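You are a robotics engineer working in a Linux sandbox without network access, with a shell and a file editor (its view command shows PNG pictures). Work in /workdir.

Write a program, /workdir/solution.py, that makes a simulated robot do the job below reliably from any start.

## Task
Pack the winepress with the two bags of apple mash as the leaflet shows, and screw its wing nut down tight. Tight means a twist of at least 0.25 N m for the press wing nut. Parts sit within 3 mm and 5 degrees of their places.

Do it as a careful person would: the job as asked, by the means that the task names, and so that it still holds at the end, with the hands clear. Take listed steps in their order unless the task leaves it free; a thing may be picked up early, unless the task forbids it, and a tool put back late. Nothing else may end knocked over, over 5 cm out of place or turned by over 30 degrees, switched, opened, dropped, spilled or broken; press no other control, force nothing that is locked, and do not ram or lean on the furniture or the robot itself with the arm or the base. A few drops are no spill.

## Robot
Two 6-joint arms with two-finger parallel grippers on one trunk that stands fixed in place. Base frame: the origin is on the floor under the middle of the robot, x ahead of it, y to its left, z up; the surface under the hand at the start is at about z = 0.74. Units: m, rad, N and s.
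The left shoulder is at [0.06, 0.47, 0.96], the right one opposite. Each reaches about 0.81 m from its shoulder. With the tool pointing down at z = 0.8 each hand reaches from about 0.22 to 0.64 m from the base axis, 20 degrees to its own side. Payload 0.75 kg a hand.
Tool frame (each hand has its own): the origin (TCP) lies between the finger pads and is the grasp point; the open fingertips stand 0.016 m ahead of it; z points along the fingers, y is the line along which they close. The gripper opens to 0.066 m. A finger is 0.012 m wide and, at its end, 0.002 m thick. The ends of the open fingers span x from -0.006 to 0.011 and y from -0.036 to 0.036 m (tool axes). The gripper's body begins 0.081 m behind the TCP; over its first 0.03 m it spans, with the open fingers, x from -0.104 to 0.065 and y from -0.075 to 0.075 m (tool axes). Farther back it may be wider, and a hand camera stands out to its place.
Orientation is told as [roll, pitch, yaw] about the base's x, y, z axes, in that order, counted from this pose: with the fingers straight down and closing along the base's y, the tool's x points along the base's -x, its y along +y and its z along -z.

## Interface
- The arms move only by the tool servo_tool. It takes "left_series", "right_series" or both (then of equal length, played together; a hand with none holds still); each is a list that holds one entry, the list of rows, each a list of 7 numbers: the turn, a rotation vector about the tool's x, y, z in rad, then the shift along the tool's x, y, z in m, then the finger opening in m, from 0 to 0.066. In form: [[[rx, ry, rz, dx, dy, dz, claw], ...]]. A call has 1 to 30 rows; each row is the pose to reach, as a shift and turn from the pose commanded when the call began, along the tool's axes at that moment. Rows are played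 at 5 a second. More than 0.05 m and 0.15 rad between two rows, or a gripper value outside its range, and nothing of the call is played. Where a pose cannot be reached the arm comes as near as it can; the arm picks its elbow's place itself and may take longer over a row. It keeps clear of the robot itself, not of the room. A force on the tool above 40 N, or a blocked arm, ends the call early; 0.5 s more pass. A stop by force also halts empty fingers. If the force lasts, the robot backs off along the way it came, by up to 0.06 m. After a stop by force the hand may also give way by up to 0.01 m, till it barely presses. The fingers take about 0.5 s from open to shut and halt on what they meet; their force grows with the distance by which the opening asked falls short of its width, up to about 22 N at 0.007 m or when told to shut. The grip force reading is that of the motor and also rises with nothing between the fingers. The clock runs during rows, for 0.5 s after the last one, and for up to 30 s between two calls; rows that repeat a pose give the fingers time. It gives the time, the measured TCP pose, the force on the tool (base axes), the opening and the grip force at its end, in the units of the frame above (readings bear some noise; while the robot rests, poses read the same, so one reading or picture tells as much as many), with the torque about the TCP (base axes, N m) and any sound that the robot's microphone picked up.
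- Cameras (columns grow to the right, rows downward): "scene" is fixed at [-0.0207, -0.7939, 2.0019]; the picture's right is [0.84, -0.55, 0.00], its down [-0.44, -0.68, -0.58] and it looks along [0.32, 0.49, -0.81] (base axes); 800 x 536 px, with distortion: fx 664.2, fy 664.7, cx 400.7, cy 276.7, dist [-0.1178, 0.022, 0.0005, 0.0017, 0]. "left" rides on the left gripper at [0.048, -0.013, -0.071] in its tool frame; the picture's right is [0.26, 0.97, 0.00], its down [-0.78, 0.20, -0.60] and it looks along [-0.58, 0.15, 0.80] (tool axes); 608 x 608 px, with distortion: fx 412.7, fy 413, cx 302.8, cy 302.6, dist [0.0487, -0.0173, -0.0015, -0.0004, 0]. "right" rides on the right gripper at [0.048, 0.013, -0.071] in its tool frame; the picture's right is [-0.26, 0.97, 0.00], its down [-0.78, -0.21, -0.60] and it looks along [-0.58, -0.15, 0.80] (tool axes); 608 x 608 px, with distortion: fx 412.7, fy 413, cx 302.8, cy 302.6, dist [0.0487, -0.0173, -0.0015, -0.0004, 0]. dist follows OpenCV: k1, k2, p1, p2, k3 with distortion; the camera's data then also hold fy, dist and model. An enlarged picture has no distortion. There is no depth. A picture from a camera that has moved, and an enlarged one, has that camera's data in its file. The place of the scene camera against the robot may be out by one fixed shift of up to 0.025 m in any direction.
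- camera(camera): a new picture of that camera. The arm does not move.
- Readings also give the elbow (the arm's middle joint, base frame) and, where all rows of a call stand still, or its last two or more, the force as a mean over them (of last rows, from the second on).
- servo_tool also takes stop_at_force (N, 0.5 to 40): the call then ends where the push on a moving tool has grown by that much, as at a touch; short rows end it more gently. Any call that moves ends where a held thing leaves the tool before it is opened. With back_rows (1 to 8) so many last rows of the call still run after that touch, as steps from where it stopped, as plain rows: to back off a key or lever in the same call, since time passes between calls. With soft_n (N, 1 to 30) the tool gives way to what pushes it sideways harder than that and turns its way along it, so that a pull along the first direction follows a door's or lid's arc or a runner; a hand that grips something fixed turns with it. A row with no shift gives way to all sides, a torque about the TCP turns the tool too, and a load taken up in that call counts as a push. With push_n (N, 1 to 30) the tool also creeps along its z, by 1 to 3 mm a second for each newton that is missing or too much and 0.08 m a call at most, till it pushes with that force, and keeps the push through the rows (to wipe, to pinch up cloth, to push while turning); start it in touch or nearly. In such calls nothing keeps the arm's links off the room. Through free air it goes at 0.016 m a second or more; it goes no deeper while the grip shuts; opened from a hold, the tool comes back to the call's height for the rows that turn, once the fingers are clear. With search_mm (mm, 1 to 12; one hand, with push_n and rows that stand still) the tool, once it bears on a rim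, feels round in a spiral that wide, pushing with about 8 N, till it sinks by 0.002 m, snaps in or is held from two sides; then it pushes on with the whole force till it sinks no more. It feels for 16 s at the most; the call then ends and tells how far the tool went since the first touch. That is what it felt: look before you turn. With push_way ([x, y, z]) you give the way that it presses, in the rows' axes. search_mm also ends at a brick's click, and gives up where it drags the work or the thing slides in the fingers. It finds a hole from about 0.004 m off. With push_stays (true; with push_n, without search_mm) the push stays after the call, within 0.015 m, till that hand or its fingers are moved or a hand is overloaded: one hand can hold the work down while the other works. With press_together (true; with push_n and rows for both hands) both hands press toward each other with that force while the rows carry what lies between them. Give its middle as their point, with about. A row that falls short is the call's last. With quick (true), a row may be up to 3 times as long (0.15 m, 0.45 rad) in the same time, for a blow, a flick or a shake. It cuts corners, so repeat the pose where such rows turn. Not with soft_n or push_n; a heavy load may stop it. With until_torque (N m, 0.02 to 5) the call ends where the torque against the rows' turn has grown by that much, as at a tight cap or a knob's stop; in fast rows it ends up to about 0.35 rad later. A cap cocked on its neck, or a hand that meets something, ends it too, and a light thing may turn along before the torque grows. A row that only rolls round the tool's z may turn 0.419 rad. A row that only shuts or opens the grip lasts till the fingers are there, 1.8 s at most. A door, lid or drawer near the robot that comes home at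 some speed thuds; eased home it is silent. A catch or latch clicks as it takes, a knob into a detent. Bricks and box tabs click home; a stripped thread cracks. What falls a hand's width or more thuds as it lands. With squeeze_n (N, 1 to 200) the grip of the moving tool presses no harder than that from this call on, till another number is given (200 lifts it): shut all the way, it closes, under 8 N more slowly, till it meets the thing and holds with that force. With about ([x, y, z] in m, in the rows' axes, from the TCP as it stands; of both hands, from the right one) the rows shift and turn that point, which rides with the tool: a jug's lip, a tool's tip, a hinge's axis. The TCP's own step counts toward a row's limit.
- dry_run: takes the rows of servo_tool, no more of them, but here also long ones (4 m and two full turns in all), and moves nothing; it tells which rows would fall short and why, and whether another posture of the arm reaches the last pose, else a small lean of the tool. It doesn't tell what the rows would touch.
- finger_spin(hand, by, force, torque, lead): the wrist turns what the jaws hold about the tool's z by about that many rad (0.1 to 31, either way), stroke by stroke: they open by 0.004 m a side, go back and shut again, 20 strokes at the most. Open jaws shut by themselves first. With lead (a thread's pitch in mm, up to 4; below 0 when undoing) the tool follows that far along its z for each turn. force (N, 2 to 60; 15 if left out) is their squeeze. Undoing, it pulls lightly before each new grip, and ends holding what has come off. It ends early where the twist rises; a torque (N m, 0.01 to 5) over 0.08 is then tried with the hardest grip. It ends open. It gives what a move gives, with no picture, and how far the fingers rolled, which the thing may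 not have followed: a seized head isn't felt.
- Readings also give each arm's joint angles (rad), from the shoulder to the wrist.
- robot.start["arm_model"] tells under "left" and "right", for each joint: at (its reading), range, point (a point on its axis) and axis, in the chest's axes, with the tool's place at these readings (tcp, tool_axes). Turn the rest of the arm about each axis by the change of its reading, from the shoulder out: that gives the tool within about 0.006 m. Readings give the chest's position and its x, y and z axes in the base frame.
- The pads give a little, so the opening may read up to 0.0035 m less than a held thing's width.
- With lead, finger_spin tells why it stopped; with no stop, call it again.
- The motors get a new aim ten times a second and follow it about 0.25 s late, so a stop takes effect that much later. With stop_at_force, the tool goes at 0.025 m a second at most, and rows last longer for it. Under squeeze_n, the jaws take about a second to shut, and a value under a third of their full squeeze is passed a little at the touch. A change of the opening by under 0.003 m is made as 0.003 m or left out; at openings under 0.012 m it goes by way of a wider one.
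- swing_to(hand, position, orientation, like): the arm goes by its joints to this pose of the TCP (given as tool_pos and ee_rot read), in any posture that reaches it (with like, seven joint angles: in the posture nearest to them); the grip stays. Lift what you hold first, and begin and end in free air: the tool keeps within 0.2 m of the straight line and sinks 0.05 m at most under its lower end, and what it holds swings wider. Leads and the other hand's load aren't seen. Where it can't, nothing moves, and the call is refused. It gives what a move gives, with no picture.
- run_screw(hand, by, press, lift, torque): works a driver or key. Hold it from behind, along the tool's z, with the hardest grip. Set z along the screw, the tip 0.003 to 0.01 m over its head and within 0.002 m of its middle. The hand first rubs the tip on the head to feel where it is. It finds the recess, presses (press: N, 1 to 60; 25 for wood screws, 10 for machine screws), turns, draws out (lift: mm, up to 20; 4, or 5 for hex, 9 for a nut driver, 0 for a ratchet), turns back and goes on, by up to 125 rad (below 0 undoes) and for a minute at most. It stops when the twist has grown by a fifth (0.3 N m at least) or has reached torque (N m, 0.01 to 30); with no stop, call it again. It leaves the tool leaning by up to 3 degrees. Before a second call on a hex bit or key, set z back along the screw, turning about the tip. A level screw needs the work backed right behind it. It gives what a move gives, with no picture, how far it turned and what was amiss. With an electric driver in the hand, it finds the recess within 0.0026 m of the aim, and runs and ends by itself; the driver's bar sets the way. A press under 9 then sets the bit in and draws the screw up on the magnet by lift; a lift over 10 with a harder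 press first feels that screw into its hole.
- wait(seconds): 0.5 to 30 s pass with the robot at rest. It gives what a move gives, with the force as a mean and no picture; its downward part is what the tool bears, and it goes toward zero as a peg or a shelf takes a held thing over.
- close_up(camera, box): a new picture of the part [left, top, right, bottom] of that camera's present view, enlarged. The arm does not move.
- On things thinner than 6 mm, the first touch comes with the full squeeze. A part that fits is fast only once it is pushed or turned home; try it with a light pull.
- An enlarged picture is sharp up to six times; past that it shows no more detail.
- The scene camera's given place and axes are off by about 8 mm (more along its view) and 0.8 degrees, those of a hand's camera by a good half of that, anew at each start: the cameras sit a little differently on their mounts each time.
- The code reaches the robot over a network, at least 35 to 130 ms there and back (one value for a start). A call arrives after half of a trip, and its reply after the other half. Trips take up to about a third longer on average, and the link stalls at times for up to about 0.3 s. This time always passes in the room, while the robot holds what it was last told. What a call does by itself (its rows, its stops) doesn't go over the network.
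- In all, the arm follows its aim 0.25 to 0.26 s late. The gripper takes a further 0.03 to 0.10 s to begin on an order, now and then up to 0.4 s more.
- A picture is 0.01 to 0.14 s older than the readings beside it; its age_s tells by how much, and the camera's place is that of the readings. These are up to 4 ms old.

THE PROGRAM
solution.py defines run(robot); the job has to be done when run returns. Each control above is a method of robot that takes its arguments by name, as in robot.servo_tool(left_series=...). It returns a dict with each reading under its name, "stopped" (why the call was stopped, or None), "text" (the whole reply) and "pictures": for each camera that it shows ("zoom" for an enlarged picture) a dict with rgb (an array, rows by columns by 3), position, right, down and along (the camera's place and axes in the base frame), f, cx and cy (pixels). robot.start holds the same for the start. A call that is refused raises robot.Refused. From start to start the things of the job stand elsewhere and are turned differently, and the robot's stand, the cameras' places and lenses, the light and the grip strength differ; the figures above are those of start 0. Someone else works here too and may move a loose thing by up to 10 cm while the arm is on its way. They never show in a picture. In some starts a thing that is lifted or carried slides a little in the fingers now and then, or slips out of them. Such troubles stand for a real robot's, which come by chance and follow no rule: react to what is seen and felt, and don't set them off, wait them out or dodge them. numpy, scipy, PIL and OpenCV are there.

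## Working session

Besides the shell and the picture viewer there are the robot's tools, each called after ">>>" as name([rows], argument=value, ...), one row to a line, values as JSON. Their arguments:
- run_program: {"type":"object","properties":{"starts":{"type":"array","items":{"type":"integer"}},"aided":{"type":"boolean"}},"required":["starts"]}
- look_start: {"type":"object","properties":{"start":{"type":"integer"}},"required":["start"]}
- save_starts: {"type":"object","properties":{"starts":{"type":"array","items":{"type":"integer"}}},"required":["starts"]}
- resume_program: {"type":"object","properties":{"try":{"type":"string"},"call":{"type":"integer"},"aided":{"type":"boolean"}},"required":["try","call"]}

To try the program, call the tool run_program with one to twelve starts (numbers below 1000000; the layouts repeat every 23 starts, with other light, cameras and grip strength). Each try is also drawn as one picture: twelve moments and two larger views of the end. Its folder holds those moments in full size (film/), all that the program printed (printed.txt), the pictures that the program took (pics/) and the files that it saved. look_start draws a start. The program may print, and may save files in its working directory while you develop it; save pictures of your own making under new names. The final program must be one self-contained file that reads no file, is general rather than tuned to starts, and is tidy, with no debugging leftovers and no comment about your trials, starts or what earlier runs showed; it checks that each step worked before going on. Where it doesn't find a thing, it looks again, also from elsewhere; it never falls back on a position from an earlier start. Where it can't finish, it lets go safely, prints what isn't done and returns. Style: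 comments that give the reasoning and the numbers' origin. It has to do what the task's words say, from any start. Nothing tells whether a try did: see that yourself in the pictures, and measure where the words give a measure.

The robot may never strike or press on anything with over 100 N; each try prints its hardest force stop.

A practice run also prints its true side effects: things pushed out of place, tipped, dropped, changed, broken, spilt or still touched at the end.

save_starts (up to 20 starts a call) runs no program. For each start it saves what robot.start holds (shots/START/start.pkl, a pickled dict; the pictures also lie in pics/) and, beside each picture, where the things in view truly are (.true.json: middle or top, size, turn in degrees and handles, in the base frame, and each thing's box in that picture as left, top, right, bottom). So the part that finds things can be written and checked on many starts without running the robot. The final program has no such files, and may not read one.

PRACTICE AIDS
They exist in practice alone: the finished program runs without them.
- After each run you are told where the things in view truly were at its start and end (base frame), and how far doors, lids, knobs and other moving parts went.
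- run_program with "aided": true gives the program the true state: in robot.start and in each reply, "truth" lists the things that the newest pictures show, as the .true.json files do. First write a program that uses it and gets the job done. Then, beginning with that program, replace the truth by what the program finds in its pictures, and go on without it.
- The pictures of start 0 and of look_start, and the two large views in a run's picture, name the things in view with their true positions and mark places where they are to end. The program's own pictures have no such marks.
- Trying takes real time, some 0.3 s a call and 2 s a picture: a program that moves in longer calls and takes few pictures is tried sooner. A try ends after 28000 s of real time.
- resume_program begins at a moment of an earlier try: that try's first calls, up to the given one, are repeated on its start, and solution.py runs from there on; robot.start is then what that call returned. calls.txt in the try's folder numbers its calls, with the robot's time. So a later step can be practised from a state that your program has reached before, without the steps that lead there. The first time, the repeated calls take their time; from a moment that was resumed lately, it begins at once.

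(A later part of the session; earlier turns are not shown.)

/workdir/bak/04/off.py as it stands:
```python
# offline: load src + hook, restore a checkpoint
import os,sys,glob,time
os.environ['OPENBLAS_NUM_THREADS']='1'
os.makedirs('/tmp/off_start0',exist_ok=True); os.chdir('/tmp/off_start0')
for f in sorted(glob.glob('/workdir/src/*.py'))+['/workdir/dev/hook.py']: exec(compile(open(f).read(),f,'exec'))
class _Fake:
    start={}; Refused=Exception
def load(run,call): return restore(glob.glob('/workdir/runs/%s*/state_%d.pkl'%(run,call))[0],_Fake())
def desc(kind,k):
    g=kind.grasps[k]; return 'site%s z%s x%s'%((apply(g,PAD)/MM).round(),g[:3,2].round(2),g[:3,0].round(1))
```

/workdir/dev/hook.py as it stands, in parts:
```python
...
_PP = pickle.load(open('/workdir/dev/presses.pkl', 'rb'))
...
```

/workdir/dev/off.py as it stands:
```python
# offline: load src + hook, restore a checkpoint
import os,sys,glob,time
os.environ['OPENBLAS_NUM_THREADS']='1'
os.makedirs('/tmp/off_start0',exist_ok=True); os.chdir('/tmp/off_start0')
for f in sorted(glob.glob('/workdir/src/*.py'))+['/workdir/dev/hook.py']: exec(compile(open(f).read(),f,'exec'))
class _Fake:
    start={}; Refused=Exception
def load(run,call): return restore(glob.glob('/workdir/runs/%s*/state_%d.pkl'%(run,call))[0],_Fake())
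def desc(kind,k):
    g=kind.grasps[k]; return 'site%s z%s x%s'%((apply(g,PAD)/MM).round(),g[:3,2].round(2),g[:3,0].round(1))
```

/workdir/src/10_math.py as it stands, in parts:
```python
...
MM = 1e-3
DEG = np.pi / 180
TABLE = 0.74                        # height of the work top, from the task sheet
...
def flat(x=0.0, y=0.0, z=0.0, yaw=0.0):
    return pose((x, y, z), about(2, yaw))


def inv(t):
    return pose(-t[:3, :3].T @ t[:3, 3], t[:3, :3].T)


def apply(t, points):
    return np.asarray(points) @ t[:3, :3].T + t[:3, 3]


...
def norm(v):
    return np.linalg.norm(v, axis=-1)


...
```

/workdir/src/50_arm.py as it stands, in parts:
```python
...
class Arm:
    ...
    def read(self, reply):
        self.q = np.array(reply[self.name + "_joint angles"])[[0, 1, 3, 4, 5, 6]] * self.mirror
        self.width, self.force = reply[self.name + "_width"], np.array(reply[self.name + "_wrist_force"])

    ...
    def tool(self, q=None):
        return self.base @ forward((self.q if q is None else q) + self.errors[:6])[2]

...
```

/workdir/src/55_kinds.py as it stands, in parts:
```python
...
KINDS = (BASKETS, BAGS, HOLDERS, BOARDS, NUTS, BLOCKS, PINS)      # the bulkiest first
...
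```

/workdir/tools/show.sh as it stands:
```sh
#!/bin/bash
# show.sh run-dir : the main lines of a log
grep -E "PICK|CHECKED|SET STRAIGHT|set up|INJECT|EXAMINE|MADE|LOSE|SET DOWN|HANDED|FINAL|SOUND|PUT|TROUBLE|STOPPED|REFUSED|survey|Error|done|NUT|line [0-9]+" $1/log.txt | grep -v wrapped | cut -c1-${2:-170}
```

```bash
cd /workdir && cat > dev/slides.py <<'EOF'
# per carry: true position of the load's middle in the tool frame over the views, against the estimate
exec(open('/workdir/dev/off.py').read())
KK={k.name:k for k in KINDS}; allrows={}
for d in sum((sorted(glob.glob('/workdir/runs/%s*'%r)) for r in sys.argv[1:] if r!='-v'),[]):
    s=int(d.split('start')[-1])
    try: V,_=pickle.load(open(d+'/views.pkl','rb'))
    except Exception: continue
    if s%23 not in _PP: continue
    W=V[0]['press']@inv(flat(*_PP[s%23],TABLE)); seqs=[]; cur=None
    for i,v in enumerate(V):
        if not v['load']: cur=None; continue
        k=KK[v['load']]; tool=v['view']@inv(v['mount']); est=apply(v['grip'],k.shape.middle)
        cs=[t for t in v['truth'] if KIND.get(t['name']) is k.shape]
        if not cs: continue
        t=min(cs,key=lambda t:norm(apply(inv(tool),apply(W,t['centre']))-est)); m=apply(inv(tool),apply(W,t['centre']))
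        if cur is None: cur=[]; seqs.append((k,cur))
        cur.append((v['call'],m/MM,est/MM,t.get('tilt') or 0,np.arccos(min(1,(tool@v['grip'])[2,2]))/DEG))
    for k,c in seqs:
        M=np.array([r[1] for r in c]); E=np.array([r[2] for r in c]); tilt=np.array([r[3] for r in c])
        drift=norm(M-M[0]).max(); ed=norm(E-E[0]).max()
        allrows.setdefault(k.name,[]).append((drift,ed,tilt[1:].max() if len(c)>1 else 0))
        if drift>3 or ed>2.5 or tilt[1:].max(initial=0)>4: print(d[-13:],k.name[:3],c[0][0],'true drift',[ (m-M[0]).round().astype(int).tolist() for m in M[1:5]],'est',[(e-E[0]).round().astype(int).tolist() for e in E[2:6]],'tilt',tilt[:8].astype(int).tolist())
for k,r in allrows.items():
    r=np.array(r); print(k,len(r),'true drift pct',np.percentile(r[:,0],[50,90,100]).round(1),'est',np.percentile(r[:,1],[50,90,100]).round(1),'tilt',np.percentile(r[:,2],[50,90,100]))
EOF
python3 dev/slides.py 018 019 020_start1 020_start9 021_start1 2>&1 | cut -c1-220
```

```text
ns/019_start0 bas 307 true drift [[-1, -1, 0], [-1, -1, 0], [0, -1, -1], [-1, 1, -1]] est [[0, 1, -1], [0, 1, -1], [1, 2, -1], [1, 2, -1]] tilt [1, 0, 0, 1, 1, 0, 1, 0]
ns/019_start0 pin 356 true drift [[-1, 1, 3], [0, 1, 3], [0, 1, 3], [-1, 0, 3]] est [[1, 0, 1], [1, 0, 1], [0, 0, 1], [1, 0, 1]] tilt [0, 3, 1, 2, 1, 1, 1, 3]
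ns/019_start0 boa 515 true drift [[-2, 0, 1], [-2, 0, 1], [-2, 0, 1], [-2, 0, 0]] est [[-2, 1, 2], [-2, 1, 2], [-2, 1, 2], [-2, 1, 2]] tilt [1, 2, 0, 0, 0, 0, 1, 1]
ns/019_start0 blo 561 true drift [[3, 0, -2], [2, 0, -1], [2, 0, -1], [3, 0, -2]] est [[0, 0, 0], [0, 0, 0], [0, 1, 0], [0, 0, 0]] tilt [1, 1, 1, 1, 1, 1, 1]
ns/019_start0 blo 655 true drift [[2, 1, 0], [2, 1, -1], [2, 1, -2], [2, 1, -1]] est [[1, 1, 1], [1, 1, 0], [1, 1, 0], [1, 1, 0]] tilt [0, 1, 1, 2, 2, 2]
ns/019_start0 blo 695 true drift [[1, 0, -2], [1, 1, -2], [2, 1, -4], [2, 1, -3]] est [[0, 0, 1], [0, 0, 1], [-1, 0, 2], [-2, 0, 2]] tilt [0, 0, 0, 0, 0, 0, 1]
ns/019_start0 blo 782 true drift [[1, 1, -2], [2, 1, -2], [2, 1, -2], [2, 1, -2]] est [[0, 0, 1], [0, 0, 0], [0, 0, 0], [0, 0, 0]] tilt [0, 1, 1, 1, 1, 1]
ns/019_start0 win 826 true drift [[1, -1, -1], [1, 0, -1], [1, -1, -1], [1, -1, 0]] est [[1, 1, 0], [1, 1, 0], [1, 1, 0], [1, 1, 0]] tilt [1, 1, 1, 1, 1, 3, 1, 5]
ns/019_start1 bag 133 true drift [[-1, 0, -2], [-2, 0, -2], [-2, 0, -1], [-2, 0, -2]] est [[1, 0, -1], [1, 0, 0], [0, 0, -1], [0, 0, -1]] tilt [1, 1, 1, 2, 1, 1, 1, 0]
ns/019_start1 bas 241 true drift [[2, -3, -2]] est [] tilt [1, 0]
ns/019_start1 pin 334 true drift [[-2, -2, -2], [-1, -2, -1], [-1, -1, -1], [-2, -2, -1]] est [[0, 0, -1], [0, 0, -1], [0, 0, -1], [0, 0, -1]] tilt [0, 3, 3, 2, 3, 2, 3]
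ns/019_start1 boa 500 true drift [[-1, 0, -3], [-1, 1, -3], [0, 1, -3], [0, 1, -3]] est [[0, 0, 0], [0, 0, 0], [0, 0, 0], [0, 0, 0]] tilt [0, 1, 0, 0, 1, 1, 1, 0]
ns/019_start1 blo 634 true drift [[-2, -2, -2], [-2, -3, -2], [-2, -2, 0], [-2, -2, -1]] est [[0, 0, 0], [0, 0, 0], [0, 0, -1], [0, 0, -1]] tilt [0, 0, 1, 1, 1, 1, 0]
ns/019_start1 blo 740 true drift [[1, 2, 2], [0, 2, 2], [0, 2, 2], [1, 2, 2]] est [[0, 0, 0], [0, 0, 1], [0, 0, 1], [0, 0, 0]] tilt [0, 1, 0, 1, 1, 1, 1, 0]
ns/019_start1 blo 791 true drift [[3, 1, -1], [3, 1, 1], [3, 0, 0], [2, 0, 1]] est [[0, 0, 0], [0, 0, 0], [0, 0, 0], [0, 0, 0]] tilt [0, 1, 1, 1, 0, 1, 0, 0]
ns/019_start1 win 847 true drift [[-1, 1, 1], [-1, 1, 1], [0, 1, 0], [1, 1, 0]] est [[-1, 1, 0], [-1, 1, 0], [0, 1, 0], [2, 1, 0]] tilt [1, 2, 2, 5, 10, 1, 1, 0]
ns/019_start3 bag 109 true drift [[-2, -1, 0]] est [] tilt [1, 2]
ns/019_start3 bas 306 true drift [[-1, 1, 1], [-1, 0, 2], [-1, 1, 0], [-1, 2, 1]] est [[0, -1, 1], [0, -1, 1], [0, -1, 1], [0, -1, 1]] tilt [0, 0, 0, 0, 0, 0, 3, 1]
ns/019_start3 blo 681 true drift [[0, 0, -1], [0, -1, -1], [0, 0, -2], [1, 0, -2]] est [[-1, 0, 2], [-1, 0, 2], [-1, 0, 2], [-1, 0, 2]] tilt [0, 5, 2, 2, 1, 1]
ns/019_start3 blo 726 true drift [[2, 0, -3], [2, 0, -3], [3, -1, -3], [3, 0, -4]] est [[0, 0, -1], [0, 0, -1], [-1, 0, -1]] tilt [1, 1, 0, 1, 1]
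ns/019_start3 blo 770 true drift [[0, -1, 0], [-1, 0, 1], [0, -1, 0], [-1, -1, 2]] est [[0, 0, 0], [0, 0, 0], [0, 0, 0], [-1, 0, 2]] tilt [1, 1, 1, 0, 5, 1, 1, 1]
ns/019_start3 blo 856 true drift [[2, 1, -3], [2, 1, -3], [2, 0, -3], [2, 1, -3]] est [[0, 0, 0], [0, 0, 0], [0, 0, 0], [0, 0, 0]] tilt [0, 1, 0, 0, 0, 0, 0]
ns/019_start3 win 903 true drift [[0, 0, -1], [0, 0, -2], [0, 0, -2], [1, 0, -3]] est [[0, 1, 0], [0, 1, 0], [0, 1, 0], [1, 1, 0]] tilt [1, 1, 1, 1, 4, 4, 0, 1]
ns/019_start5 bag 148 true drift [[2, -1, -1], [2, 0, -1], [2, -1, -1], [2, -1, -1]] est [[0, 0, 0], [0, 0, 0], [0, 0, 0], [0, 0, 0]] tilt [0, 0, 1, 1, 1, 1, 1, 0]
ns/019_start5 bas 201 true drift [[-1, -1, 0], [-1, 0, 0], [-1, 0, -1], [-1, 0, -1]] est [[0, 0, -1], [0, 0, -1], [0, 0, -1], [-1, 1, -1]] tilt [0, 0, 0, 0, 0, 0, 0, 2]
ns/019_start5 boa 401 true drift [[0, -1, 0], [0, -1, 0], [1, -3, 0], [2, -3, -1]] est [[1, 0, -1], [1, 0, -1], [1, 0, -1], [1, 0, -1]] tilt [0, 1, 1, 1, 0, 1, 1, 1]
ns/019_start5 blo 558 true drift [[0, 0, 1], [-1, 0, 1], [-1, 1, 1], [-1, 0, 0]] est [[-3, 0, 0], [-3, 0, 0], [-3, 0, 0], [-3, 0, 0]] tilt [0, 3, 1, 2, 1, 1, 1]
ns/019_start5 win 793 true drift [[0, -1, 0], [0, -1, 1], [1, -1, 1], [0, -2, -1]] est [[0, 1, 1], [0, 1, 1], [0, 1, 1], [0, 1, 1]] tilt [1, 0, 0, 1, 0, 5, 2, 1]
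ns/019_start5 win 866 true drift [[0, 0, -1], [0, 0, -1], [1, 0, -1], [3, 0, 0]] est [[0, -1, 1], [0, -1, 1], [1, -1, 1], [3, -1, 1]] tilt [0, 0, 0, 0, 0, 0, 0, 0]
ns/019_start6 bag 66 true drift [[2, -2, 0], [2, -1, 1], [2, -2, 0], [2, -2, 0]] est [[1, 0, -1], [1, 0, -1], [1, 0, -1], [1, 0, -1]] tilt [1, 1, 1, 1, 1, 1, 1]
ns/019_start6 bag 146 true drift [[3, -1, 1], [2, -2, 0], [2, -1, 0], [3, -1, 0]] est [[-1, -1, -1], [-1, -1, -1], [-1, -1, -1], [-1, -1, -1]] tilt [2, 1, 1, 0, 1, 0, 0, 0]
ns/019_start6 bas 214 true drift [[0, 3, -2], [0, 3, -2], [1, 2, -1], [1, 2, -1]] est [[0, 0, -1], [0, -1, -1], [0, -1, -1], [0, -1, 0]] tilt [0, 1, 1, 1, 1, 0, 0, 0]
ns/019_start6 bas 311 true drift [[2, 2, 1], [3, 2, 1], [3, 3, 2], [3, 3, 1]] est [[1, 0, 0], [1, 0, 0], [1, 0, 0], [1, -1, 0]] tilt [1, 1, 0, 0, 1, 1, 0, 1]
ns/019_start6 pin 370 true drift [[1, 3, -1], [1, 3, -1], [0, 3, -1], [0, 2, 0]] est [[0, 0, -1], [0, 0, -1], [0, 0, -1], [0, 0, -1]] tilt [1, 2, 3, 2, 3, 2, 3]
ns/019_start6 boa 568 true drift [[-2, 0, 0], [-2, 0, 0], [-3, 0, 0], [-2, 0, 1]] est [[0, 0, 1], [0, 0, 1], [0, 0, 1], [0, 0, 1]] tilt [1, 0, 1, 1, 1, 1, 1, 1]
ns/019_start6 blo 619 true drift [[1, 2, -2], [1, 1, -2], [1, 1, -3], [1, 1, -3]] est [[1, 0, -1], [1, 0, -1], [1, 0, -1], [1, 0, -1]] tilt [0, 1, 0, 1, 1, 0, 1]
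ns/019_start6 blo 669 true drift [[2, 2, -1], [2, 3, -2], [2, 3, -1], [1, 2, -1]] est [[0, 0, 0], [0, 0, 0], [0, 0, 0], [0, 0, 0]] tilt [0, 1, 2, 1, 1, 1, 1]
ns/019_start6 blo 715 true drift [[0, 0, 0], [0, -1, 0], [1, -1, -3], [1, -2, -2]] est [[0, 0, 0], [0, 0, 0], [0, 0, 0], [0, 0, 0]] tilt [0, 1, 1, 1, 1, 1, 1]
ns/019_start6 blo 763 true drift [[-1, 2, 1]] est [] tilt [15, 0]
ns/019_start6 blo 791 true drift [[-1, -2, -1], [-1, -2, -2], [-2, -2, -2], [-1, -3, -3]] est [[0, 0, -2], [0, 0, -2], [0, 0, -2], [1, 0, -2]] tilt [0, 1, 0, 0, 1, 2, 1]
ns/019_start6 win 892 true drift [[-1, -1, 1], [-2, -2, 1], [-2, -1, 1], [-1, -2, 1]] est [[0, 1, 0], [0, 1, 0], [0, 1, 0], [0, 0, 0]] tilt [1, 1, 2, 1, 1, 3, 7, 4]
ns/019_start6 win 951 true drift [[0, 0, 0], [4, -2, 1], [18, -2, 6], [18, -2, 6]] est [[0, 1, 1], [4, 0, 1], [4, 0, 1], [4, 0, 1]] tilt [0, 0, 0, 0, 0, 0, 0, 0]
s/020_start14 bag 75 true drift [[-2, 2, -2], [-2, 1, -2], [-1, 2, -3], [-2, 2, -2]] est [[0, 0, -1], [1, 0, -1], [1, 0, -1], [0, 0, -1]] tilt [2, 2, 0, 1, 1, 1, 1, 1]
s/020_start14 bas 173 true drift [[3, 0, -2], [3, 0, -2], [3, 0, -3], [3, -1, -3]] est [[0, 0, -2], [0, 0, -2], [0, 0, -2], [0, 1, -2]] tilt [1, 1, 1, 1, 1, 1, 1, 1]
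s/020_start14 bas 238 true drift [[0, 0, 0], [1, 0, 1], [0, 0, 0], [0, 0, 0]] est [[0, 0, 0], [0, 0, 0], [0, 1, 1], [0, 1, 1]] tilt [1, 0, 0, 0, 2, 1, 2, 1]
s/020_start14 pin 293 true drift [[0, 0, -1], [0, 0, -1], [0, 0, -1], [0, 0, -1]] est [[-2, 0, 2], [-2, 0, 2], [-1, 0, 1], [-1, 0, 1]] tilt [0, 2, 1, 1, 1, 1, 3]
s/020_start14 boa 407 true drift [[-1, -1, -3], [-1, 0, -2], [-2, 0, -3], [-1, -1, -4]] est [[0, 0, -1], [0, 0, -1], [0, 0, 0], [1, 0, -1]] tilt [0, 1, 1, 1, 1, 2, 1, 2]
s/020_start14 boa 500 true drift [[3, 0, -1], [2, -1, -1], [3, 0, -2], [4, 0, -2]] est [[0, 0, 0], [0, 0, 0], [0, 0, 0], [1, 0, 0]] tilt [0, 0, 0, 1, 0, 0, 0, 1]
s/020_start16 bag 77 true drift [[-1, -3, -1], [-2, -2, -2], [-1, -2, -2], [-1, -2, -2]] est [[1, 0, 0], [1, 0, 0], [1, 0, 0], [1, 0, 0]] tilt [1, 0, 1, 1, 1, 2, 2, 2]
s/020_start16 bag 143 true drift [[2, 1, -2]] est [] tilt [0, 0]
s/020_start16 bag 170 true drift [[1, 1, -3], [1, 1, -2], [1, 1, -2], [1, 2, -2]] est [[0, 0, -1], [0, 0, -1], [0, 0, 0], [0, 0, 0]] tilt [1, 0, 1, 1, 0, 0, 1, 1]
s/020_start16 pin 360 true drift [[-1, 1, 3], [-2, 1, 3], [-2, 0, 3], [-2, 0, 3]] est [[0, 0, 0], [0, 0, 0], [0, 0, 1], [0, 0, 0]] tilt [0, 2, 1, 1, 2, 2, 1, 2]
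s/020_start16 pin 412 true drift [[1, 0, 0]] est [] tilt [0, 91]
s/020_start16 boa 565 true drift [[-1, -2, 0], [-1, -2, 1], [0, -2, 0], [0, -2, -1]] est [[1, 0, -1], [0, 0, 0], [1, 0, -1], [1, 0, -1]] tilt [0, 1, 1, 1, 0, 1, 8, 2]
s/020_start16 boa 636 true drift [[0, -4, -4], [0, -4, -4], [0, -4, -4], [1, -4, -4]] est [[0, 0, 0], [0, 0, 0], [0, 0, 0], [0, 0, 0]] tilt [1, 1, 1, 0, 0, 0, 0, 1]
s/020_start16 blo 699 true drift [[0, 1, -1], [0, 1, -1], [-1, 1, -1], [0, 1, -1]] est [[1, 0, 1], [1, 0, 1], [2, 1, -1], [2, 1, -2]] tilt [0, 1, 0, 1, 2, 1, 0]
s/020_start16 blo 759 true drift [[-1, 0, 2], [0, 0, 1], [-1, 1, 1], [-1, 1, 1]] est [[0, 0, 3], [0, 0, 3], [0, 0, 3]] tilt [0, 0, 3, 3, 3]
s/020_start16 blo 899 true drift [[2, 0, 2], [2, 0, 1], [2, 0, 1], [2, 0, 1]] est [[3, 0, -1], [3, 0, -1], [3, 0, -1]] tilt [0, 3, 1, 1, 1]
s/020_start17 bag 157 true drift [[-4, 1, -1]] est [] tilt [0, 0]
s/020_start17 pin 336 true drift [[1, -1, 0], [1, -1, 0], [1, 0, 0], [1, -1, 0]] est [[-5, -1, 5], [-5, -1, 5], [-5, -1, 5]] tilt [0, 8, 8, 8, 8]
s/020_start17 boa 565 true drift [[2, -4, -1]] est [] tilt [11, 1]
s/020_start17 blo 661 true drift [[-1, 1, -3], [-1, 1, -3], [-2, 1, -2], [-2, 2, -1]] est [[0, 0, 0], [0, 0, 0], [0, 0, 0], [0, 0, 0]] tilt [1, 1, 1, 1, 1, 1, 0]
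s/020_start17 blo 789 true drift [[1, -1, 0]] est [] tilt [18, 6]
ns/020_start9 bag 112 true drift [[1, 0, 0], [1, 0, 0]] est [[1, 0, 0]] tilt [1, 6, 0]
ns/020_start9 bas 252 true drift [[1, -2, 3]] est [] tilt [1, 1]
ns/020_start9 win 919 true drift [[2, 0, 5], [2, 0, 5], [3, 1, 7], [4, 1, 7]] est [[2, 0, 5], [2, 0, 5], [4, 0, 8], [4, 0, 8]] tilt [0, 0, 0, 0, 0, 0, 0]
/021_start100 bag 143 true drift [[2, 0, 1], [1, -1, 0], [0, -1, 0], [1, 0, 0]] est [[2, -1, 0], [2, -1, 0], [2, 0, 0], [2, 0, 0]] tilt [0, 2, 8, 8, 7, 7, 7, 6]
/021_start100 bas 374 true drift [[1, 0, 1]] est [] tilt [1, 1]
/021_start100 bas 403 true drift [[-2, 0, 1], [-2, 0, 1], [-1, 0, 0], [-1, -1, 0]] est [[0, -1, 0], [0, -1, 0], [0, -1, 0], [0, -1, 0]] tilt [0, 1, 0, 0, 0, 0, 1, 4]
/021_start100 boa 585 true drift [[0, -4, 0]] est [] tilt [1, 0]
/021_start100 boa 616 true drift [[-3, -1, 5], [-3, -1, 4], [-3, -1, 5], [-3, -1, 4]] est [[-2, 1, 3], [-2, 0, 3], [-2, 0, 3], [-2, 0, 3]] tilt [1, 6, 1, 1, 1, 1, 1, 1]
/021_start100 boa 673 true drift [[1, -4, 0]] est [] tilt [0, 0]
/021_start100 boa 699 true drift [[-3, -2, 3], [-3, -2, 3], [-3, -2, 4], [-3, -2, 3]] est [[-1, 0, 2], [-1, 0, 2], [0, 1, 2], [0, 1, 2]] tilt [0, 4, 0, 1, 0, 0, 0, 0]
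/021_start100 blo 763 true drift [[1, 0, 3], [1, 1, 2], [0, 0, 2], [0, 1, 2]] est [[-7, 1, 13], [-7, 1, 13], [-7, 1, 13], [-8, 1, 13]] tilt [1, 3, 0, 0, 0, 0]
/021_start102 bag 68 true drift [[2, -2, -2], [2, -1, -2], [2, -2, -2], [2, -1, -2]] est [[1, 0, 0], [1, 0, 0], [1, 0, 0], [1, 0, 0]] tilt [1, 1, 1, 1, 1, 1, 1, 1]
/021_start102 boa 518 true drift [[1, -1, -1], [1, -1, -1], [1, -2, -2], [-1, -1, -3]] est [[0, 0, 0], [0, 0, 0], [0, 0, 0], [-2, 0, -1]] tilt [1, 1, 1, 1, 8, 7, 7, 0]
/021_start102 boa 650 true drift [[2, -2, -1], [2, -1, -1], [1, -2, 0], [2, -3, -1]] est [[0, 0, 0], [0, 0, 0], [0, 0, 0], [0, 0, 0]] tilt [0, 0, 0, 0, 0, 0, 0, 1]
/021_start104 bas 303 true drift [[0, 2, 1]] est [] tilt [2, 0]
/021_start104 pin 401 true drift [[1, 0, -1], [0, -1, 0], [0, 0, 0], [0, -1, 0]] est [[-1, 0, 1], [-1, 0, 1], [-1, 1, 1], [0, 1, 2]] tilt [1, 1, 5, 4, 6, 6]
/021_start104 pin 641 true drift [[-1, 0, 0], [-1, 0, 1], [-1, 0, 0], [-1, 0, 0]] est [[0, 0, 1], [0, 0, 1], [0, 0, 1], [0, 0, 1]] tilt [5, 5, 0, 0, 0, 0, 0, 0]
/021_start104 boa 744 true drift [[0, 3, 1]] est [] tilt [20, 1]
bag 42 true drift pct [1.8 3.4 4.2] est [1.  1.5 2.7] tilt [1. 2. 8.]
basket half 38 true drift pct [ 2.1  4.6 12.8] est [ 1.6  5.  17.2] tilt [1.  2.6 6. ]
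pin 34 true drift pct [1.5 3.1 4. ] est [1.1 2.2 7.2] tilt [ 2.   4.4 91. ]
board 43 true drift pct [2.3 5.1 8.1] est [ 0.8  2.5 16. ] tilt [1.  2.8 8. ]
block 64 true drift pct [1.8 3.7 4.5] est [ 1.   3.  15.4] tilt [1. 3. 6.]
wing nut 17 true drift pct [ 2.7  7.7 19.3] est [ 1.3  5.8 11.4] tilt [ 1.   8.2 11. ]
```

```bash
cd /workdir && tools/show.sh runs/021_start102 150 | grep -v "PUT f[0-9]* \(bag\|basket\|pin\)" | tail -62; python3 dev/hist.py 021_start102 | awk '$1>500' | grep -E "blo|boa" | cut -c1-200
```

```text
[565 868] PICK board left [ 0.31 -0.07  0.76] site [ 28. -12.  24.] lean 36 
[628 937] PUT f336 board True 330 0.95 <0.5 1.4 0.1 | 0.0 -0.0 -0.5> TRUE <0.5 1.0 0.0 | 0.0> real 600
[629 937] PICK board left [0.55 0.3  0.75] site [28. 12. 24.] lean 52 
[712 1033] LOSE board [ 0.48 -0.07  0.89]
[712 1033] PUT f387 board True 296 0.35 <4.5 2.5 0.0 | -0.1 -0.0 -3.7> TRUE <-1.5 2.0 0.0 | 4.0> real 665
[712 1033] TROUBLE f387 the board is not seen in its place
[727 1061] EXAMINE [ 0.45 -0.08  0.87] 3
[727 1061] PUT f397 board True 448 0.96 <-0.1 2.0 0.1 | 0.0 -0.0 2.7> TRUE <-0.5 2.0 0.0 | 3.0> real 680
[727 1061] CHECKED
[735 1092] EXAMINE [ 0.51 -0.05  0.75] 3
[735 1092] MADE OUT f429 board None
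[744 1125] EXAMINE [ 0.45 -0.08  0.87] 3
[744 1125] MADE OUT f453 board [ 0.47 -0.07  0.89] up [ 0. -0.  1.] err [-0. -0.  1.] tilt 0
[744 1125] PUT f455 board True 326 0.89 <-1.1 1.6 0.1 | -0.0 -0.1 3.6> TRUE <-1.5 2.0 0.0 | 4.0> real 725
[744 1125] survey done; missing [] cpu 105
[750 1144] EXAMINE [ 0.45 -0.08  0.87] 3
[750 1144] PUT f459 board True 501 0.91 <-0.1 2.1 0.1 | 0.0 -0.0 2.6> TRUE <-0.5 2.0 0.0 | 3.0> real 733
[750 1144] PUT f469 board True 399 0.94 <-1.7 1.6 0.1 | -0.0 -0.0 3.6> TRUE <-1.5 2.0 0.0 | 4.0> real 741
[750 1144] CHECKED
[751 1144] PICK board right [ 0.42 -0.08  0.89] site [28. 12. 24.] lean 28 
[776 1183] PUT f483 board True 312 0.93 <-0.2 0.5 0.0 | -0.0 -0.1 0.3> TRUE <-0.5 -0.0 0.0 | 0.0> real 761
[776 1183] SET STRAIGHT
[777 1183] PICK board right [ 0.47 -0.07  0.89] site [ 28. -12.  24.] lean 28 
[802 1210] PUT f497 board True 358 0.90 <-1.0 -0.1 0.1 | 0.0 -0.0 -0.2> TRUE <-1.5 0.0 0.0 | 0.0> real 779
[802 1210] SET STRAIGHT
[809 1224] EXAMINE [ 0.45 -0.08  0.87] 3
[809 1224] PUT f501 board True 419 0.89 <-0.1 0.4 0.0 | -0.0 -0.0 0.2> TRUE <-0.5 -0.0 0.0 | 0.0> real 788
[809 1224] PUT f511 board True 428 0.90 <-1.1 -0.0 0.1 | -0.0 -0.0 -0.3> TRUE <-1.5 0.0 0.0 | 0.0> real 793
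[809 1224] CHECKED
[810 1224] PICK block right [ 0.41 -0.45  0.75] site [14.  0. 14.] lean 28 
[847 1288] PUT f527 block True 182 0.99 <0.5 -0.0 0.0 | -0.0 -0.0 -0.1> TRUE <-0.0 -0.0 0.0 | 0.0> real 829
[848 1288] PICK block right [ 0.37 -0.51  0.75] site [14.  0. 14.] lean 28 
[898 1352] PUT f552 block True 168 0.96 <0.6 0.6 0.0 | -0.0 -0.0 0.4> TRUE <-0.0 -0.0 0.0 | 0.0> real 863
[905 1368] EXAMINE [ 0.45 -0.08  0.87] 3
[905 1368] PUT f556 board True 263 0.90 <-0.3 0.2 0.0 | 0.0 -0.0 0.0> TRUE <-0.5 -0.0 0.0 | 0.0> real 870
[905 1368] PUT f558 block True 252 0.96 <0.4 0.5 -0.0 | -0.0 0.0 0.5> TRUE <-0.0 -0.0 0.0 | 0.0> real 871
[905 1368] PUT f560 block True 253 0.98 <0.4 -0.2 0.0 | -0.0 0.0 0.1> TRUE <-0.0 -0.0 0.0 | 0.0> real 873
[905 1368] PUT f570 board True 133 0.83 <-1.0 0.0 0.0 | -0.0 -0.0 -0.4> TRUE <-1.5 0.0 0.0 | 0.0> real 879
[905 1368] CHECKED
[906 1368] PICK pin right [ 0.45 -0.    0.88] site [ 0.  0. 13.] lean 28 
[930 1408] SET STRAIGHT
[938 1426] EXAMINE [ 0.45 -0.08  0.87] 3
[938 1426] PUT f591 board True 245 0.88 <-0.3 0.5 0.1 | 0.0 -0.0 0.3> TRUE <-0.5 -0.0 0.0 | 0.0> real 905
[938 1426] PUT f593 block True 309 0.96 <0.4 0.6 0.0 | -0.0 0.0 0.5> TRUE <-0.0 -0.0 0.0 | 0.0> real 907
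[938 1426] PUT f595 block True 253 1.00 <0.4 -0.2 0.0 | -0.0 0.0 0.1> TRUE <-0.0 -0.0 0.0 | 0.0> real 908
[938 1426] PUT f605 board True 152 0.85 <-1.0 0.0 0.0 | -0.0 -0.0 -0.3> TRUE <-1.5 0.0 0.0 | 0.0> real 914
[938 1426] CHECKED
[939 1426] PICK block right [ 0.55 -0.45  0.75] site [-14.   0.  14.] lean 20 
[979 1483] PUT f623 block True 186 0.95 <0.7 0.4 -0.0 | -0.0 -0.0 -0.3> TRUE <1.0 0.0 0.0 | -0.0> real 943
[980 1483] PICK block right [ 0.31 -0.19  0.75] site [-14.   0.  14.] lean 28 
[1016 1529] PUT f639 block True 182 0.98 <-0.3 0.6 0.0 | 0.0 -0.0 0.3> TRUE <0.0 1.0 0.0 | 0.0> real 971
[1022 1539] EXAMINE [ 0.45 -0.08  0.87] 3
[1022 1539] PUT f643 board True 198 0.88 <-0.4 0.4 0.0 | 0.0 -0.0 0.2> TRUE <-0.5 -0.0 0.0 | 0.0> real 977
[1022 1539] PUT f645 block True 278 0.89 <0.9 0.2 0.0 | -0.0 -0.0 -0.3> TRUE <1.0 0.0 0.0 | -0.0> real 978
[1022 1539] PUT f647 block True 227 0.96 <-0.0 0.8 -0.0 | -0.0 -0.0 -0.1> TRUE <0.0 1.0 0.0 | 0.0> real 979
[1022 1539] CHECKED
[1023 1539] PICK wing nut right [ 0.45 -0.29  0.75] site [ 0.  0. 22.] lean 20 
[1071 1616] PUT f673 wing nut True 444 0.93 <-0.1 -0.4 0.0 | 0.0 0.0 0.7> TRUE <-0.0 -0.0 -0.0 | 1.0> real 1024
[1075 1622] NUT f685 right lean 16 517 0.93 z 217.5 yaw 150 [(0.957, -29.0, 0)]
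[1253 1928] NUT f697 right lean 16 407 0.91 z 205.9 yaw 28 [(0.946, 28.0, 0)]
[1256 1934] FINAL boa<-0.5 -0 0 | 0> win<0.5 0.9 10 | 30> bag<-1 -3 0 | 2> bag<-0 1 0 | 0> blo<4 0 0 | -3> blo<1 -0 0 | -2> blo<-1 1 0 | -1> blo<-0 -0
[1256 1934] done real 1140 cpu 174
   537 [board] pin0(0 0.5|0) pin1(0 0.5|0)
   543 [board] pin0(1 -0.5|0) pin1(0 -0.5|0)
   545 [board] bas0(-1.5 0|-1 t1) pin0(-2 -0.5|6) bas1(-2.5 -2|-1) pin1(-3 -1.5|7)
   550 [board] bas0(-1.5 0|0) pin0(-1 -0.5|5) bas1(-1.5 -2|0) pin1(-1 -0.5|5)
   599 [board] pin0(-2 -0.5|5) boa1(1.5 0|1) bas1(-1.5 -1|0)
   605 [board] pin0(-2 0.5|1) boa1(-1.5 2|0) bas1(-1.5 0|1) pin1(-1 0.5|5)
   611 [board] pin0(-2 0.5|0)
   617 [board] pin0(-2 0.5|1) boa1(0.5 0|0 t1)
   623 [board] boa1(-0.5 -1|0 t1)
   626 [-] boa1(-0.5 -1|0)
   675 [board] pin0(-2 0.5|0) pin1(-1 -0.5|5)
   681 [board] pin0(-2 -0.5|0) pin1(-1 -0.5|4) boa0(-2.5 1|0)
   683 [board] boa1(2.5 0|1) bas1(2.5 0|0 t2) pin1(5 -3.5|-13 t2)
   689 [board] bag0(-1 -1|1) bas0(2.5 -3|0 t2) boa1(2.5 0|0) bas1(1.5 0|0 t1) pin1(3 -2.5|-11 t2)
   695 [board] bag0(-1 -2|3) boa1(2.5 -2|0 t1) pin1(4 -6.5|-19 t3)
   701 [board] bag0(-1 -3|2) boa1(2.5 -2|1) bas1(2.5 -1|0 t2) pin1(5 -5.5|-18 t3)
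   707 [board] bag0(-1 -2|2) boa1(3.5 -2|2) bas1(2.5 -2|0 t3) pin1(5 -5.5|-19 t2)
   710 [-] bas0(1.5 -2|0) pin0(1 -1.5|-2) boa1(0.5 -2|2) bas1(1.5 -1|0) pin1(2 -0.5|-1)
   712 [-] boa1(0.5 -2|3) boa0(-1.5 2|4)
   768 [board] boa1(-0.5 -2|2)
   771 [board] boa0(-0.5 1|2)
   774 [-] boa1(0.5 0|0)
   792 [board] bag0(-1 -3|2) boa0(-1.5 1|2)
   797 [board] bas0(1.5 -1|0) pin1(1 -0.5|-1)
   800 [-] boa0(-1.5 0|0)
   842 [block] blo0(0 1|0 t1) boa0(-0.5 0|0 t1)
   845 [-] blo0(0 0|0) boa0(-1.5 0|0)
   878 [block] blo1(0 -1|0 t2)
   890 [block] blo1(0 -2|0 t2)
   893 [block] bag0(-1 -2|2)
   896 [-] blo1(0 0|0)
   974 [block] blo1(0 1|0)
   1011 [block] blo0(-1 0|0)
   1251 [-] bag0(-1 -3|2) blo0(0 0|-1) blo1(-1 0|-2) boa0(-1.5 0|-1) blo1(0 4|-3) blo0(-1 -1|-1)
```

```bash
cd /workdir && cat src/75_crank.py
```

```text
# ---------------------------------------------------------------- screwing the nut down

WING = 24.9 * MM                    # height of the wings' axis above the nut's underside
LEVER = 42 * MM                     # where the finger pushes a wing: just inside its knob
PITCH = 1.8 * MM                    # of the spindle's thread
SEAT = TABLE + 206 * MM             # top of the upper blocks
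TIGHT = 0.40                        # N m: well over the 0.25 asked, and short of dragging the blocks round


class Crank:
    """Turns the nut by pushing a wing round with the shut fingertips, half a turn at a stroke and
    always on the side towards the arm. The press is too far off for a hand to stand upright over
    it, but this way the hand may lean."""

    def __init__(self, bench, nut):
        self.bench, self.nut, self.height = bench, nut, nut.pose[2, 3]
        self.axis, offers = bench.press.pose[:3, 3] * (1, 1, 0), []
        for arm in bench.arms:
            heading = np.arctan2(*(self.axis - arm.base[:3, 3])[1::-1])
            self.end = heading + 60 * DEG       # a stroke runs from 60 degrees before the near side to 120 after it
            for lean in np.arange(0, 53, 4):
                for roll in np.arange(0, 360, 45):
                    self.rot = about(2, heading) @ about(1, -lean * DEG) @ DOWN @ about(2, roll * DEG)
                    tools = self.tools(self.end + np.arange(-1, 16) * 15 * DEG)
                    tools = np.vstack([tools, backed(tools[::-1], 50 * MM)])
                    cost = strain(arm, tools[:, None])[0] + (lean / 30) ** 2 + abs(arm.joints(tools)[0, 5]) / 10
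                    if cost < np.inf and carry(tools, arm.palm.corners)[..., 2].min() > self.height + 20 * MM:
                        offers.append((cost, arm, self.rot, self.end))
        if not offers:
            raise Trouble("no hand reaches round the wing nut")
        _, self.arm, self.rot, self.end = min(offers, key=lambda offer: offer[0])
        self.idle = []              # (angle, twist read) while the nut runs freely: the arm's own friction

    def tools(self, angles):
        """The tool's poses that touch a wing at these angles from behind, 12 mm from the tip.
        There the wing's axis and the fingers' are 12 mm apart."""
        out = about(2, np.asarray(angles))[..., 0]
        touch = self.axis + LEVER * out + (self.height + WING) * UP - 12 * MM * unit(np.cross(self.rot[:, 2], out))
        return pose(touch - self.rot @ (PAD[0], 0, 2 * MM), self.rot)

    def see_nut(self, angles):
        """Find the nut's height and turn, from above both ends of the stroke."""
        bench, arm, nut, views = self.bench, self.arm, self.nut, []
        for angle in angles:
            bench.travel(arm, arm.joints(backed(self.tools(self.end + angle), 70 * MM)))
            views.append(bench.view_of_press(arm, nut))
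        results = []
        for yaw in np.arange(9) * 20 * DEG:
            nut.expect(flat(*self.axis[:2], self.height, yaw), spread_of(0.5, 3, 0.5, 10))
            results.append((np.prod(support(fit(views, [nut], (10, 4, 1.5)), nut)), nut.pose))
        nut.expect(max(results, key=lambda result: result[0])[1])
        self.height = nut.pose[2, 3]
        if support(fit(views, [nut], (1.5,)), nut)[1] < 0.55:
            raise Trouble("the wing nut is not seen on the spindle")

    def engage(self):
        """Come down well behind the wing that is next."""
        arm = self.arm
        self.angle = self.end + (yaw_of(self.nut.pose) - self.end - 10 * DEG) % np.pi + 45 * DEG
        arm.slide_to(backed(self.tools(self.angle), 50 * MM), 0.5)
        arm.slide_to(self.tools(self.angle), 0.25, free=False)
        self.advance(30 * DEG)

    def disengage(self):
        self.arm.slide_to(self.tools(self.angle + 25 * DEG), 0.15, free=False)
        self.arm.slide_to(backed(self.arm.tool(self.arm.goal), 50 * MM), 0.4)

    def advance(self, by, force=0.0, **options):
        """Move the finger on clockwise from where it is, with `force` on top. Returns how far it went."""
        arm, before = self.arm, self.angle
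        path = arm.joints(self.tools(np.linspace(before, before - by, int(by / (8 * DEG)) + 2)[1:]))
        arm.follow(path + jacobian(path[-1]).T @ about(2, before - by) @ (0, -force, 0) / STIFFNESS, 0.2, free=False, **options)
        angles = before + np.arange(-by / DEG - 20, 20, 0.25) * DEG
        self.angle = angles[norm((self.tools(angles) - arm.tool())[:, :3, 3]).argmin()]
        return before - self.angle

    def push(self, by, force=0.0, **options):
        """Push the wing on, beginning a new stroke if need be. Returns how far it went, and the twist read."""
        if self.angle < self.end + 5 * DEG:
            self.disengage()
            self.engage()
        went = self.advance(min(by, self.angle - self.end + 5 * DEG), force, **options)
        self.height = max(self.height - PITCH * went / (2 * np.pi), SEAT)
        self.nut.expect(flat(*self.axis[:2], self.height, self.angle))
        return went, LEVER * self.arm.force @ about(2, self.angle)[:, 1]

    def tighten(self):
        """Go on in steps so short that the arm can't strip the thread. Where the nut holds back,
        push harder by degrees till the twist, less the arm's friction, is enough."""
        force = 0.0
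        for _ in range(240):
            went, twist = self.push(6 * DEG, force)
            nearby = [idle for angle, idle in self.idle if abs(angle - self.angle) < 25 * DEG]
            twist -= np.clip(np.median(nearby or [0.2]), 0.1, 0.3)
            if twist > TIGHT and went < 6 * DEG:
                return twist
            force = force + 1.5 if went < 3.5 * DEG else max(force - 1.5 * (went > 6 * DEG), 0)
            if force > 30:
                raise Trouble("the finger is stuck at the wing nut")
        raise Trouble("the wing nut does not come tight")

    def screw_down(self):
        self.bench.park(self.bench.other(self.arm))
        self.arm.opening = 0
        self.see_nut((0, np.pi))
        self.engage()
        # Till the last turn the steps are long, with a stop in case the pile is higher than it should be.
        while self.height > SEAT + 1.2 * PITCH:
            _, twist = self.push(40 * DEG, stop_at_force=15)
            self.idle.append((self.angle, twist))
        twist = self.tighten()
        self.disengage()
        self.see_nut((np.pi, 0))
        if self.height > SEAT + 3 * MM:
            raise Trouble("the wing nut is held up above the blocks")
        return twist
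```

```bash
cd /workdir && awk -F'[][ ]' '($2>=505 && $2<=560)||($2>=645 && $2<=712)' runs/021_start102/log.txt | cut -c1-210; grep crank runs/021_start102/log.txt | tail -22; cat runs/021_start102/printed.txt
```

```text
[505 784]   locate f280 board 193 0.98 err (0.5 -1.0 0.7 | -0.1 t0.4)
[510 788]   locate f281 board 420 0.98 err (0.8 -1.4 1.0 | -0.1 t0.3)
[515 793]   locate f282 board 679 0.98 err (0.9 -1.8 1.3 | -0.1 t0.1)
[518 796]   load f283 True 0.99 slid <-0.1 -0.1 0.1 | -0.0 -0.8 -0.4> err (1.1 -2.0 1.8 | -0.6 t0.8) f265 487 0.84 fix [-0.4  0.2 -0.6] 0.10 w 17.0 F [ 2. -1. -3.]
[523 815]   load f285 True 0.98 slid <-0.1 -0.3 0.1 | -0.1 -0.4 -0.2> err (0.2 -1.0 1.7 | 0.2 t0.6) f284 230 0.89 fix [-1.  -0.2 -0.5] 0.13 w 17.0 F [-3.3  3.7 -0.8]
[525 816]   load f287 True 0.95 slid <-0.1 -0.3 0.1 | -0.1 -0.6 -0.2> err (-0.1 -0.8 1.2 | -0.6 t0.4) f286 212 0.89 fix [-1.3 -0.2 -0.8] 0.17 w 17.0 F [ 1.6 -2.   0.8]
[525 816]  guided <0.4 1.2 0.2 | 0.3 0.2 -0.6> true <0.5 2.0 -1.0 | 0.0>tilt1
[531 822]   load f289 True 0.95 slid <-0.1 -0.2 0.1 | -0.0 -0.4 -0.3> err (-0.4 -0.5 0.9 | -0.0 t0.4) f288 338 0.89 fix [-0.2  0.2 -0.7] 0.12 w 17.0 F [-4.1  3.1 -0.5]
[531 822]  guided <0.1 -0.5 -0.1 | -0.2 0.3 -0.0> true <0.5 -0.0 -1.0 | 0.0>tilt1
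[537 828]   load f294 True 0.97 slid <-0.2 0.6 2.2 | 8.4 0.4 0.5> err (0.0 -0.6 0.9 | -0.2 t8.3) f290 468 0.89 fix [-0.8 -0.4 -0.7] 0.11 w 17.0 F [ 5.2 -4.7  2. ]
[543 834]   load f299 True 0.93 slid <-0.2 0.7 3.9 | 15.2 -0.4 0.6> err (-0.5 -0.4 1.3 | 0.1 t7.1) f295 450 0.81 fix [-0.4  0.3 -1.7] 0.16 w 17.0 F [ 2.2 -0.3 -1.3]
[543 834]  guided <-0.5 0.6 4.3 | 7.1 -0.6 0.1> true <-0.0 1.0 3.0 | 0.0>tilt7
[543 834] TROUBLE f299 the left arm can't reach there
[545 836]   load f300 True 0.94 slid <-0.2 0.8 3.9 | 15.3 -0.4 0.6> err (-3.8 -2.2 -0.6 | 0.1 t6.9)  w 17.0 F [-0.6  1.5 -1.9]
[550 853]   load f301 True 0.97 slid <-0.3 1.0 3.8 | 15.3 -0.7 0.4> err (-0.6 0.9 3.1 | -0.4 t0.1)  w 17.0 F [-2.4  3.8  0.8]
[556 860]   locate f302 board 206 0.94 err (-0.5 0.5 0.9 | -0.6 t0.3)
[556 860] SET DOWN True
[650 964]   load f340 True 0.84 slid <0.3 0.1 -0.2 | 0.8 0.3 0.0> err (-1.4 1.8 0.7 | 0.2 t0.7) f334 658 0.93 fix [-0.9 -0.7 -0.5] 0.34 w 17.0 F [ 0.9 -1.6 -2.9]
[655 980]   load f342 True 0.89 slid <0.3 0.4 0.0 | 0.2 0.6 0.1> err (0.8 0.3 0.9 | -0.1 t0.6) f341 271 0.70 fix [-0.7 -0.1  0.1] 0.14 w 17.0 F [-2.9  1.8  0.1]
[661 985]   load f344 True 0.88 slid <0.2 0.5 -0.1 | 0.7 0.3 -0.1> err (-0.2 0.3 1.4 | -0.2 t0.6) f343 268 0.73 fix [-0.6  0.1 -0.1] 0.11 w 17.0 F [ 5.9 -5.1 -1.7]
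[661 985]  guided <-0.7 0.3 -1.6 | 0.6 -0.0 -0.2> true <-0.5 0.0 -3.0 | 0.0>
[667 991]   load f346 True 0.84 slid <0.3 0.2 0.0 | 0.2 0.5 -0.0> err (1.1 0.7 0.8 | -0.7 t0.4) f345 294 0.66 fix [-0.5 -0.3 -0.3] 0.20 w 17.0 F [-2.5  2.9 -0.2]
[669 992]   load f348 True 0.84 slid <0.2 0.2 -0.0 | 0.5 0.4 -0.4> err (1.4 0.0 0.4 | -0.4 t0.4) f347 314 0.64 fix [-0.3 -0.2 -0.3] 0.24 w 17.0 F [-0.9  1.2  0.4]
[669 992]  guided <-0.1 0.0 0.4 | 0.4 -0.1 -0.4> true <-1.5 0.0 0.0 | 0.0>
[675 998]   load f353 True 0.71 slid <0.3 -0.1 0.1 | 0.5 0.4 0.1> err (0.9 0.5 1.1 | -0.2 t0.2) f349 418 0.85 fix [-0.9 -0.2 -0.2] 0.27 w 17.0 F [-0.8 -0.9  0.6]
[681 1003]   load f358 True 0.59 slid <0.2 8.8 0.3 | 1.5 0.0 0.5> err (1.0 9.5 0.9 | 0.5 t1.5) f354 417 0.89 fix [-0.8 -0.2 -0.2] 0.27 w 17.0 F [-4.3  4.4  0.6]
[681 1003]  guided <-1.0 10.5 -3.1 | 1.5 -0.1 0.5> true <-2.0 1.0 -4.0 | 0.0>
[683 1005]   load f363 False 0.59 slid <0.2 8.8 0.3 | 1.5 0.0 0.5> err (1.6 9.6 0.9 | 0.5 t0.6) f359 309 0.23 fix [-0.3  0.1 -0.5] 0.24 w 17.0 F [-6.7  9.9  1.8]
[683 1005]  pressed <6.1 2.6 0.9 | -0.3 0.5 0.5> true <4.5 -7.0 0.0 | 0.0>tilt1
[689 1011]   load f368 True 0.55 slid <0.1 16.0 0.5 | 4.2 1.2 1.2> err (0.9 16.5 -0.0 | 1.0 t2.9) f364 317 0.33 fix [-0.   0.3 -0.5] 0.10 w 17.0 F [ 1.2  3.8 -4.5]
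[695 1017]   load f373 False 0.55 slid <0.1 16.0 0.5 | 4.2 1.2 1.2> err (1.9 16.2 1.2 | 2.7 t2.9) f369 269 0.16 fix [ 0.4 -0.1  0.5] 0.13 w 17.2 F [-6.8 14.4  5.2]
[701 1022]   load f378 False 0.55 slid <0.1 16.0 0.5 | 4.2 1.2 1.2> err (1.8 16.3 1.7 | 2.7 t2.9) f374 262 0.11 fix [0.1 0.  0.4] 0.10 w 17.0 F [-6.  12.3  9. ]
[707 1027]   load f383 False 0.55 slid <0.1 16.0 0.5 | 4.2 1.2 1.2> err (1.8 16.3 0.3 | 2.7 t2.7) f379 258 0.12 fix [-0.1  0.   0. ] 0.04 w 17.0 F [ 6.8 -0.9  2.1]
[707 1027]  centred <6.9 4.2 2.3 | 2.4 1.2 0.7> true <4.5 -12.0 2.0 | -2.0>tilt2
[712 1033] LOSE board [ 0.48 -0.07  0.89]
[712 1033] PUT f387 board True 296 0.35 <4.5 2.5 0.0 | -0.1 -0.0 -3.7> TRUE <-1.5 2.0 0.0 | 4.0> real 665
[712 1033] TROUBLE f387 the board is not seen in its place
[1226 1896]   crank 6 F 0.0: angle 286 went 4.0 twist 0.22 [4.4 3.7 1.1]
[1227 1897]   crank 6 F 0.0: angle 281 went 5.0 twist 0.19 [4.1 2.6 0.5]
[1228 1898]   crank 6 F 0.0: angle 277 went 4.2 twist 0.22 [4.8 3.8 1.1]
[1229 1899]   crank 6 F 0.0: angle 272 went 5.2 twist 0.22 [5.  4.  0.7]
[1230 1900]   crank 6 F 0.0: angle 267 went 5.2 twist 0.19 [4.8 3.9 1.6]
[1231 1901]   crank 6 F 0.0: angle 262 went 4.8 twist 0.13 [3.5 2.3 0.4]
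[1232 1902]   crank 6 F 0.0: angle 257 went 4.5 twist 0.18 [5.1 3.2 0.8]
[1233 1904]   crank 6 F 0.0: angle 255 went 2.7 twist 0.18 [5.7 4.5 1.6]
[1234 1905]   crank 6 F 1.5: angle 249 went 5.7 twist 0.17 [5.5 2.8 0.9]
[1235 1906]   crank 6 F 1.5: angle 245 went 4.2 twist 0.13 [5.5 4.3 1.9]
[1236 1907]   crank 6 F 1.5: angle 241 went 4.0 twist 0.15 [5.4 2.2 0.3]
[1237 1908]   crank 6 F 1.5: angle 239 went 2.0 twist 0.13 [6.  3.7 1.1]
[1238 1909]   crank 6 F 3.0: angle 234 went 5.0 twist 0.18 [7.2 2.7 0.7]
[1239 1910]   crank 6 F 3.0: angle 230 went 3.3 twist 0.18 [7.7 2.6 2.2]
[1240 1912]   crank 6 F 4.5: angle 225 went 5.0 twist 0.18 [8.1 2.  2.7]
[1241 1913]   crank 6 F 4.5: angle 223 went 2.8 twist 0.18 [6.6 0.1 0.2]
[1242 1914]   crank 6 F 6.0: angle 218 went 4.2 twist 0.18 [ 7.   0.2 -0.9]
[1243 1915]   crank 6 F 6.0: angle 216 went 2.2 twist 0.20 [10.2  1.6  2.2]
[1244 1917]   crank 6 F 7.5: angle 213 went 2.8 twist 0.22 [11.4  1.3  3.2]
[1245 1918]   crank 6 F 9.0: angle 211 went 2.0 twist 0.37 [ 2.8 -8.5  9.4]
[1246 1919]   crank 6 F 10.5: angle 211 went 0.0 twist 0.44 [  2.9 -10.6  12.9]
[1247 1920]   crank 6 F 12.0: angle 211 went 0.8 twist 0.50 [  1.6 -13.    9.3]
Trying again: the left arm can't reach there.
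Trying again: the board is not seen in its place.
Not done: a block is not in its place.
The wing nut is tight, at about 0.40 N m.
```

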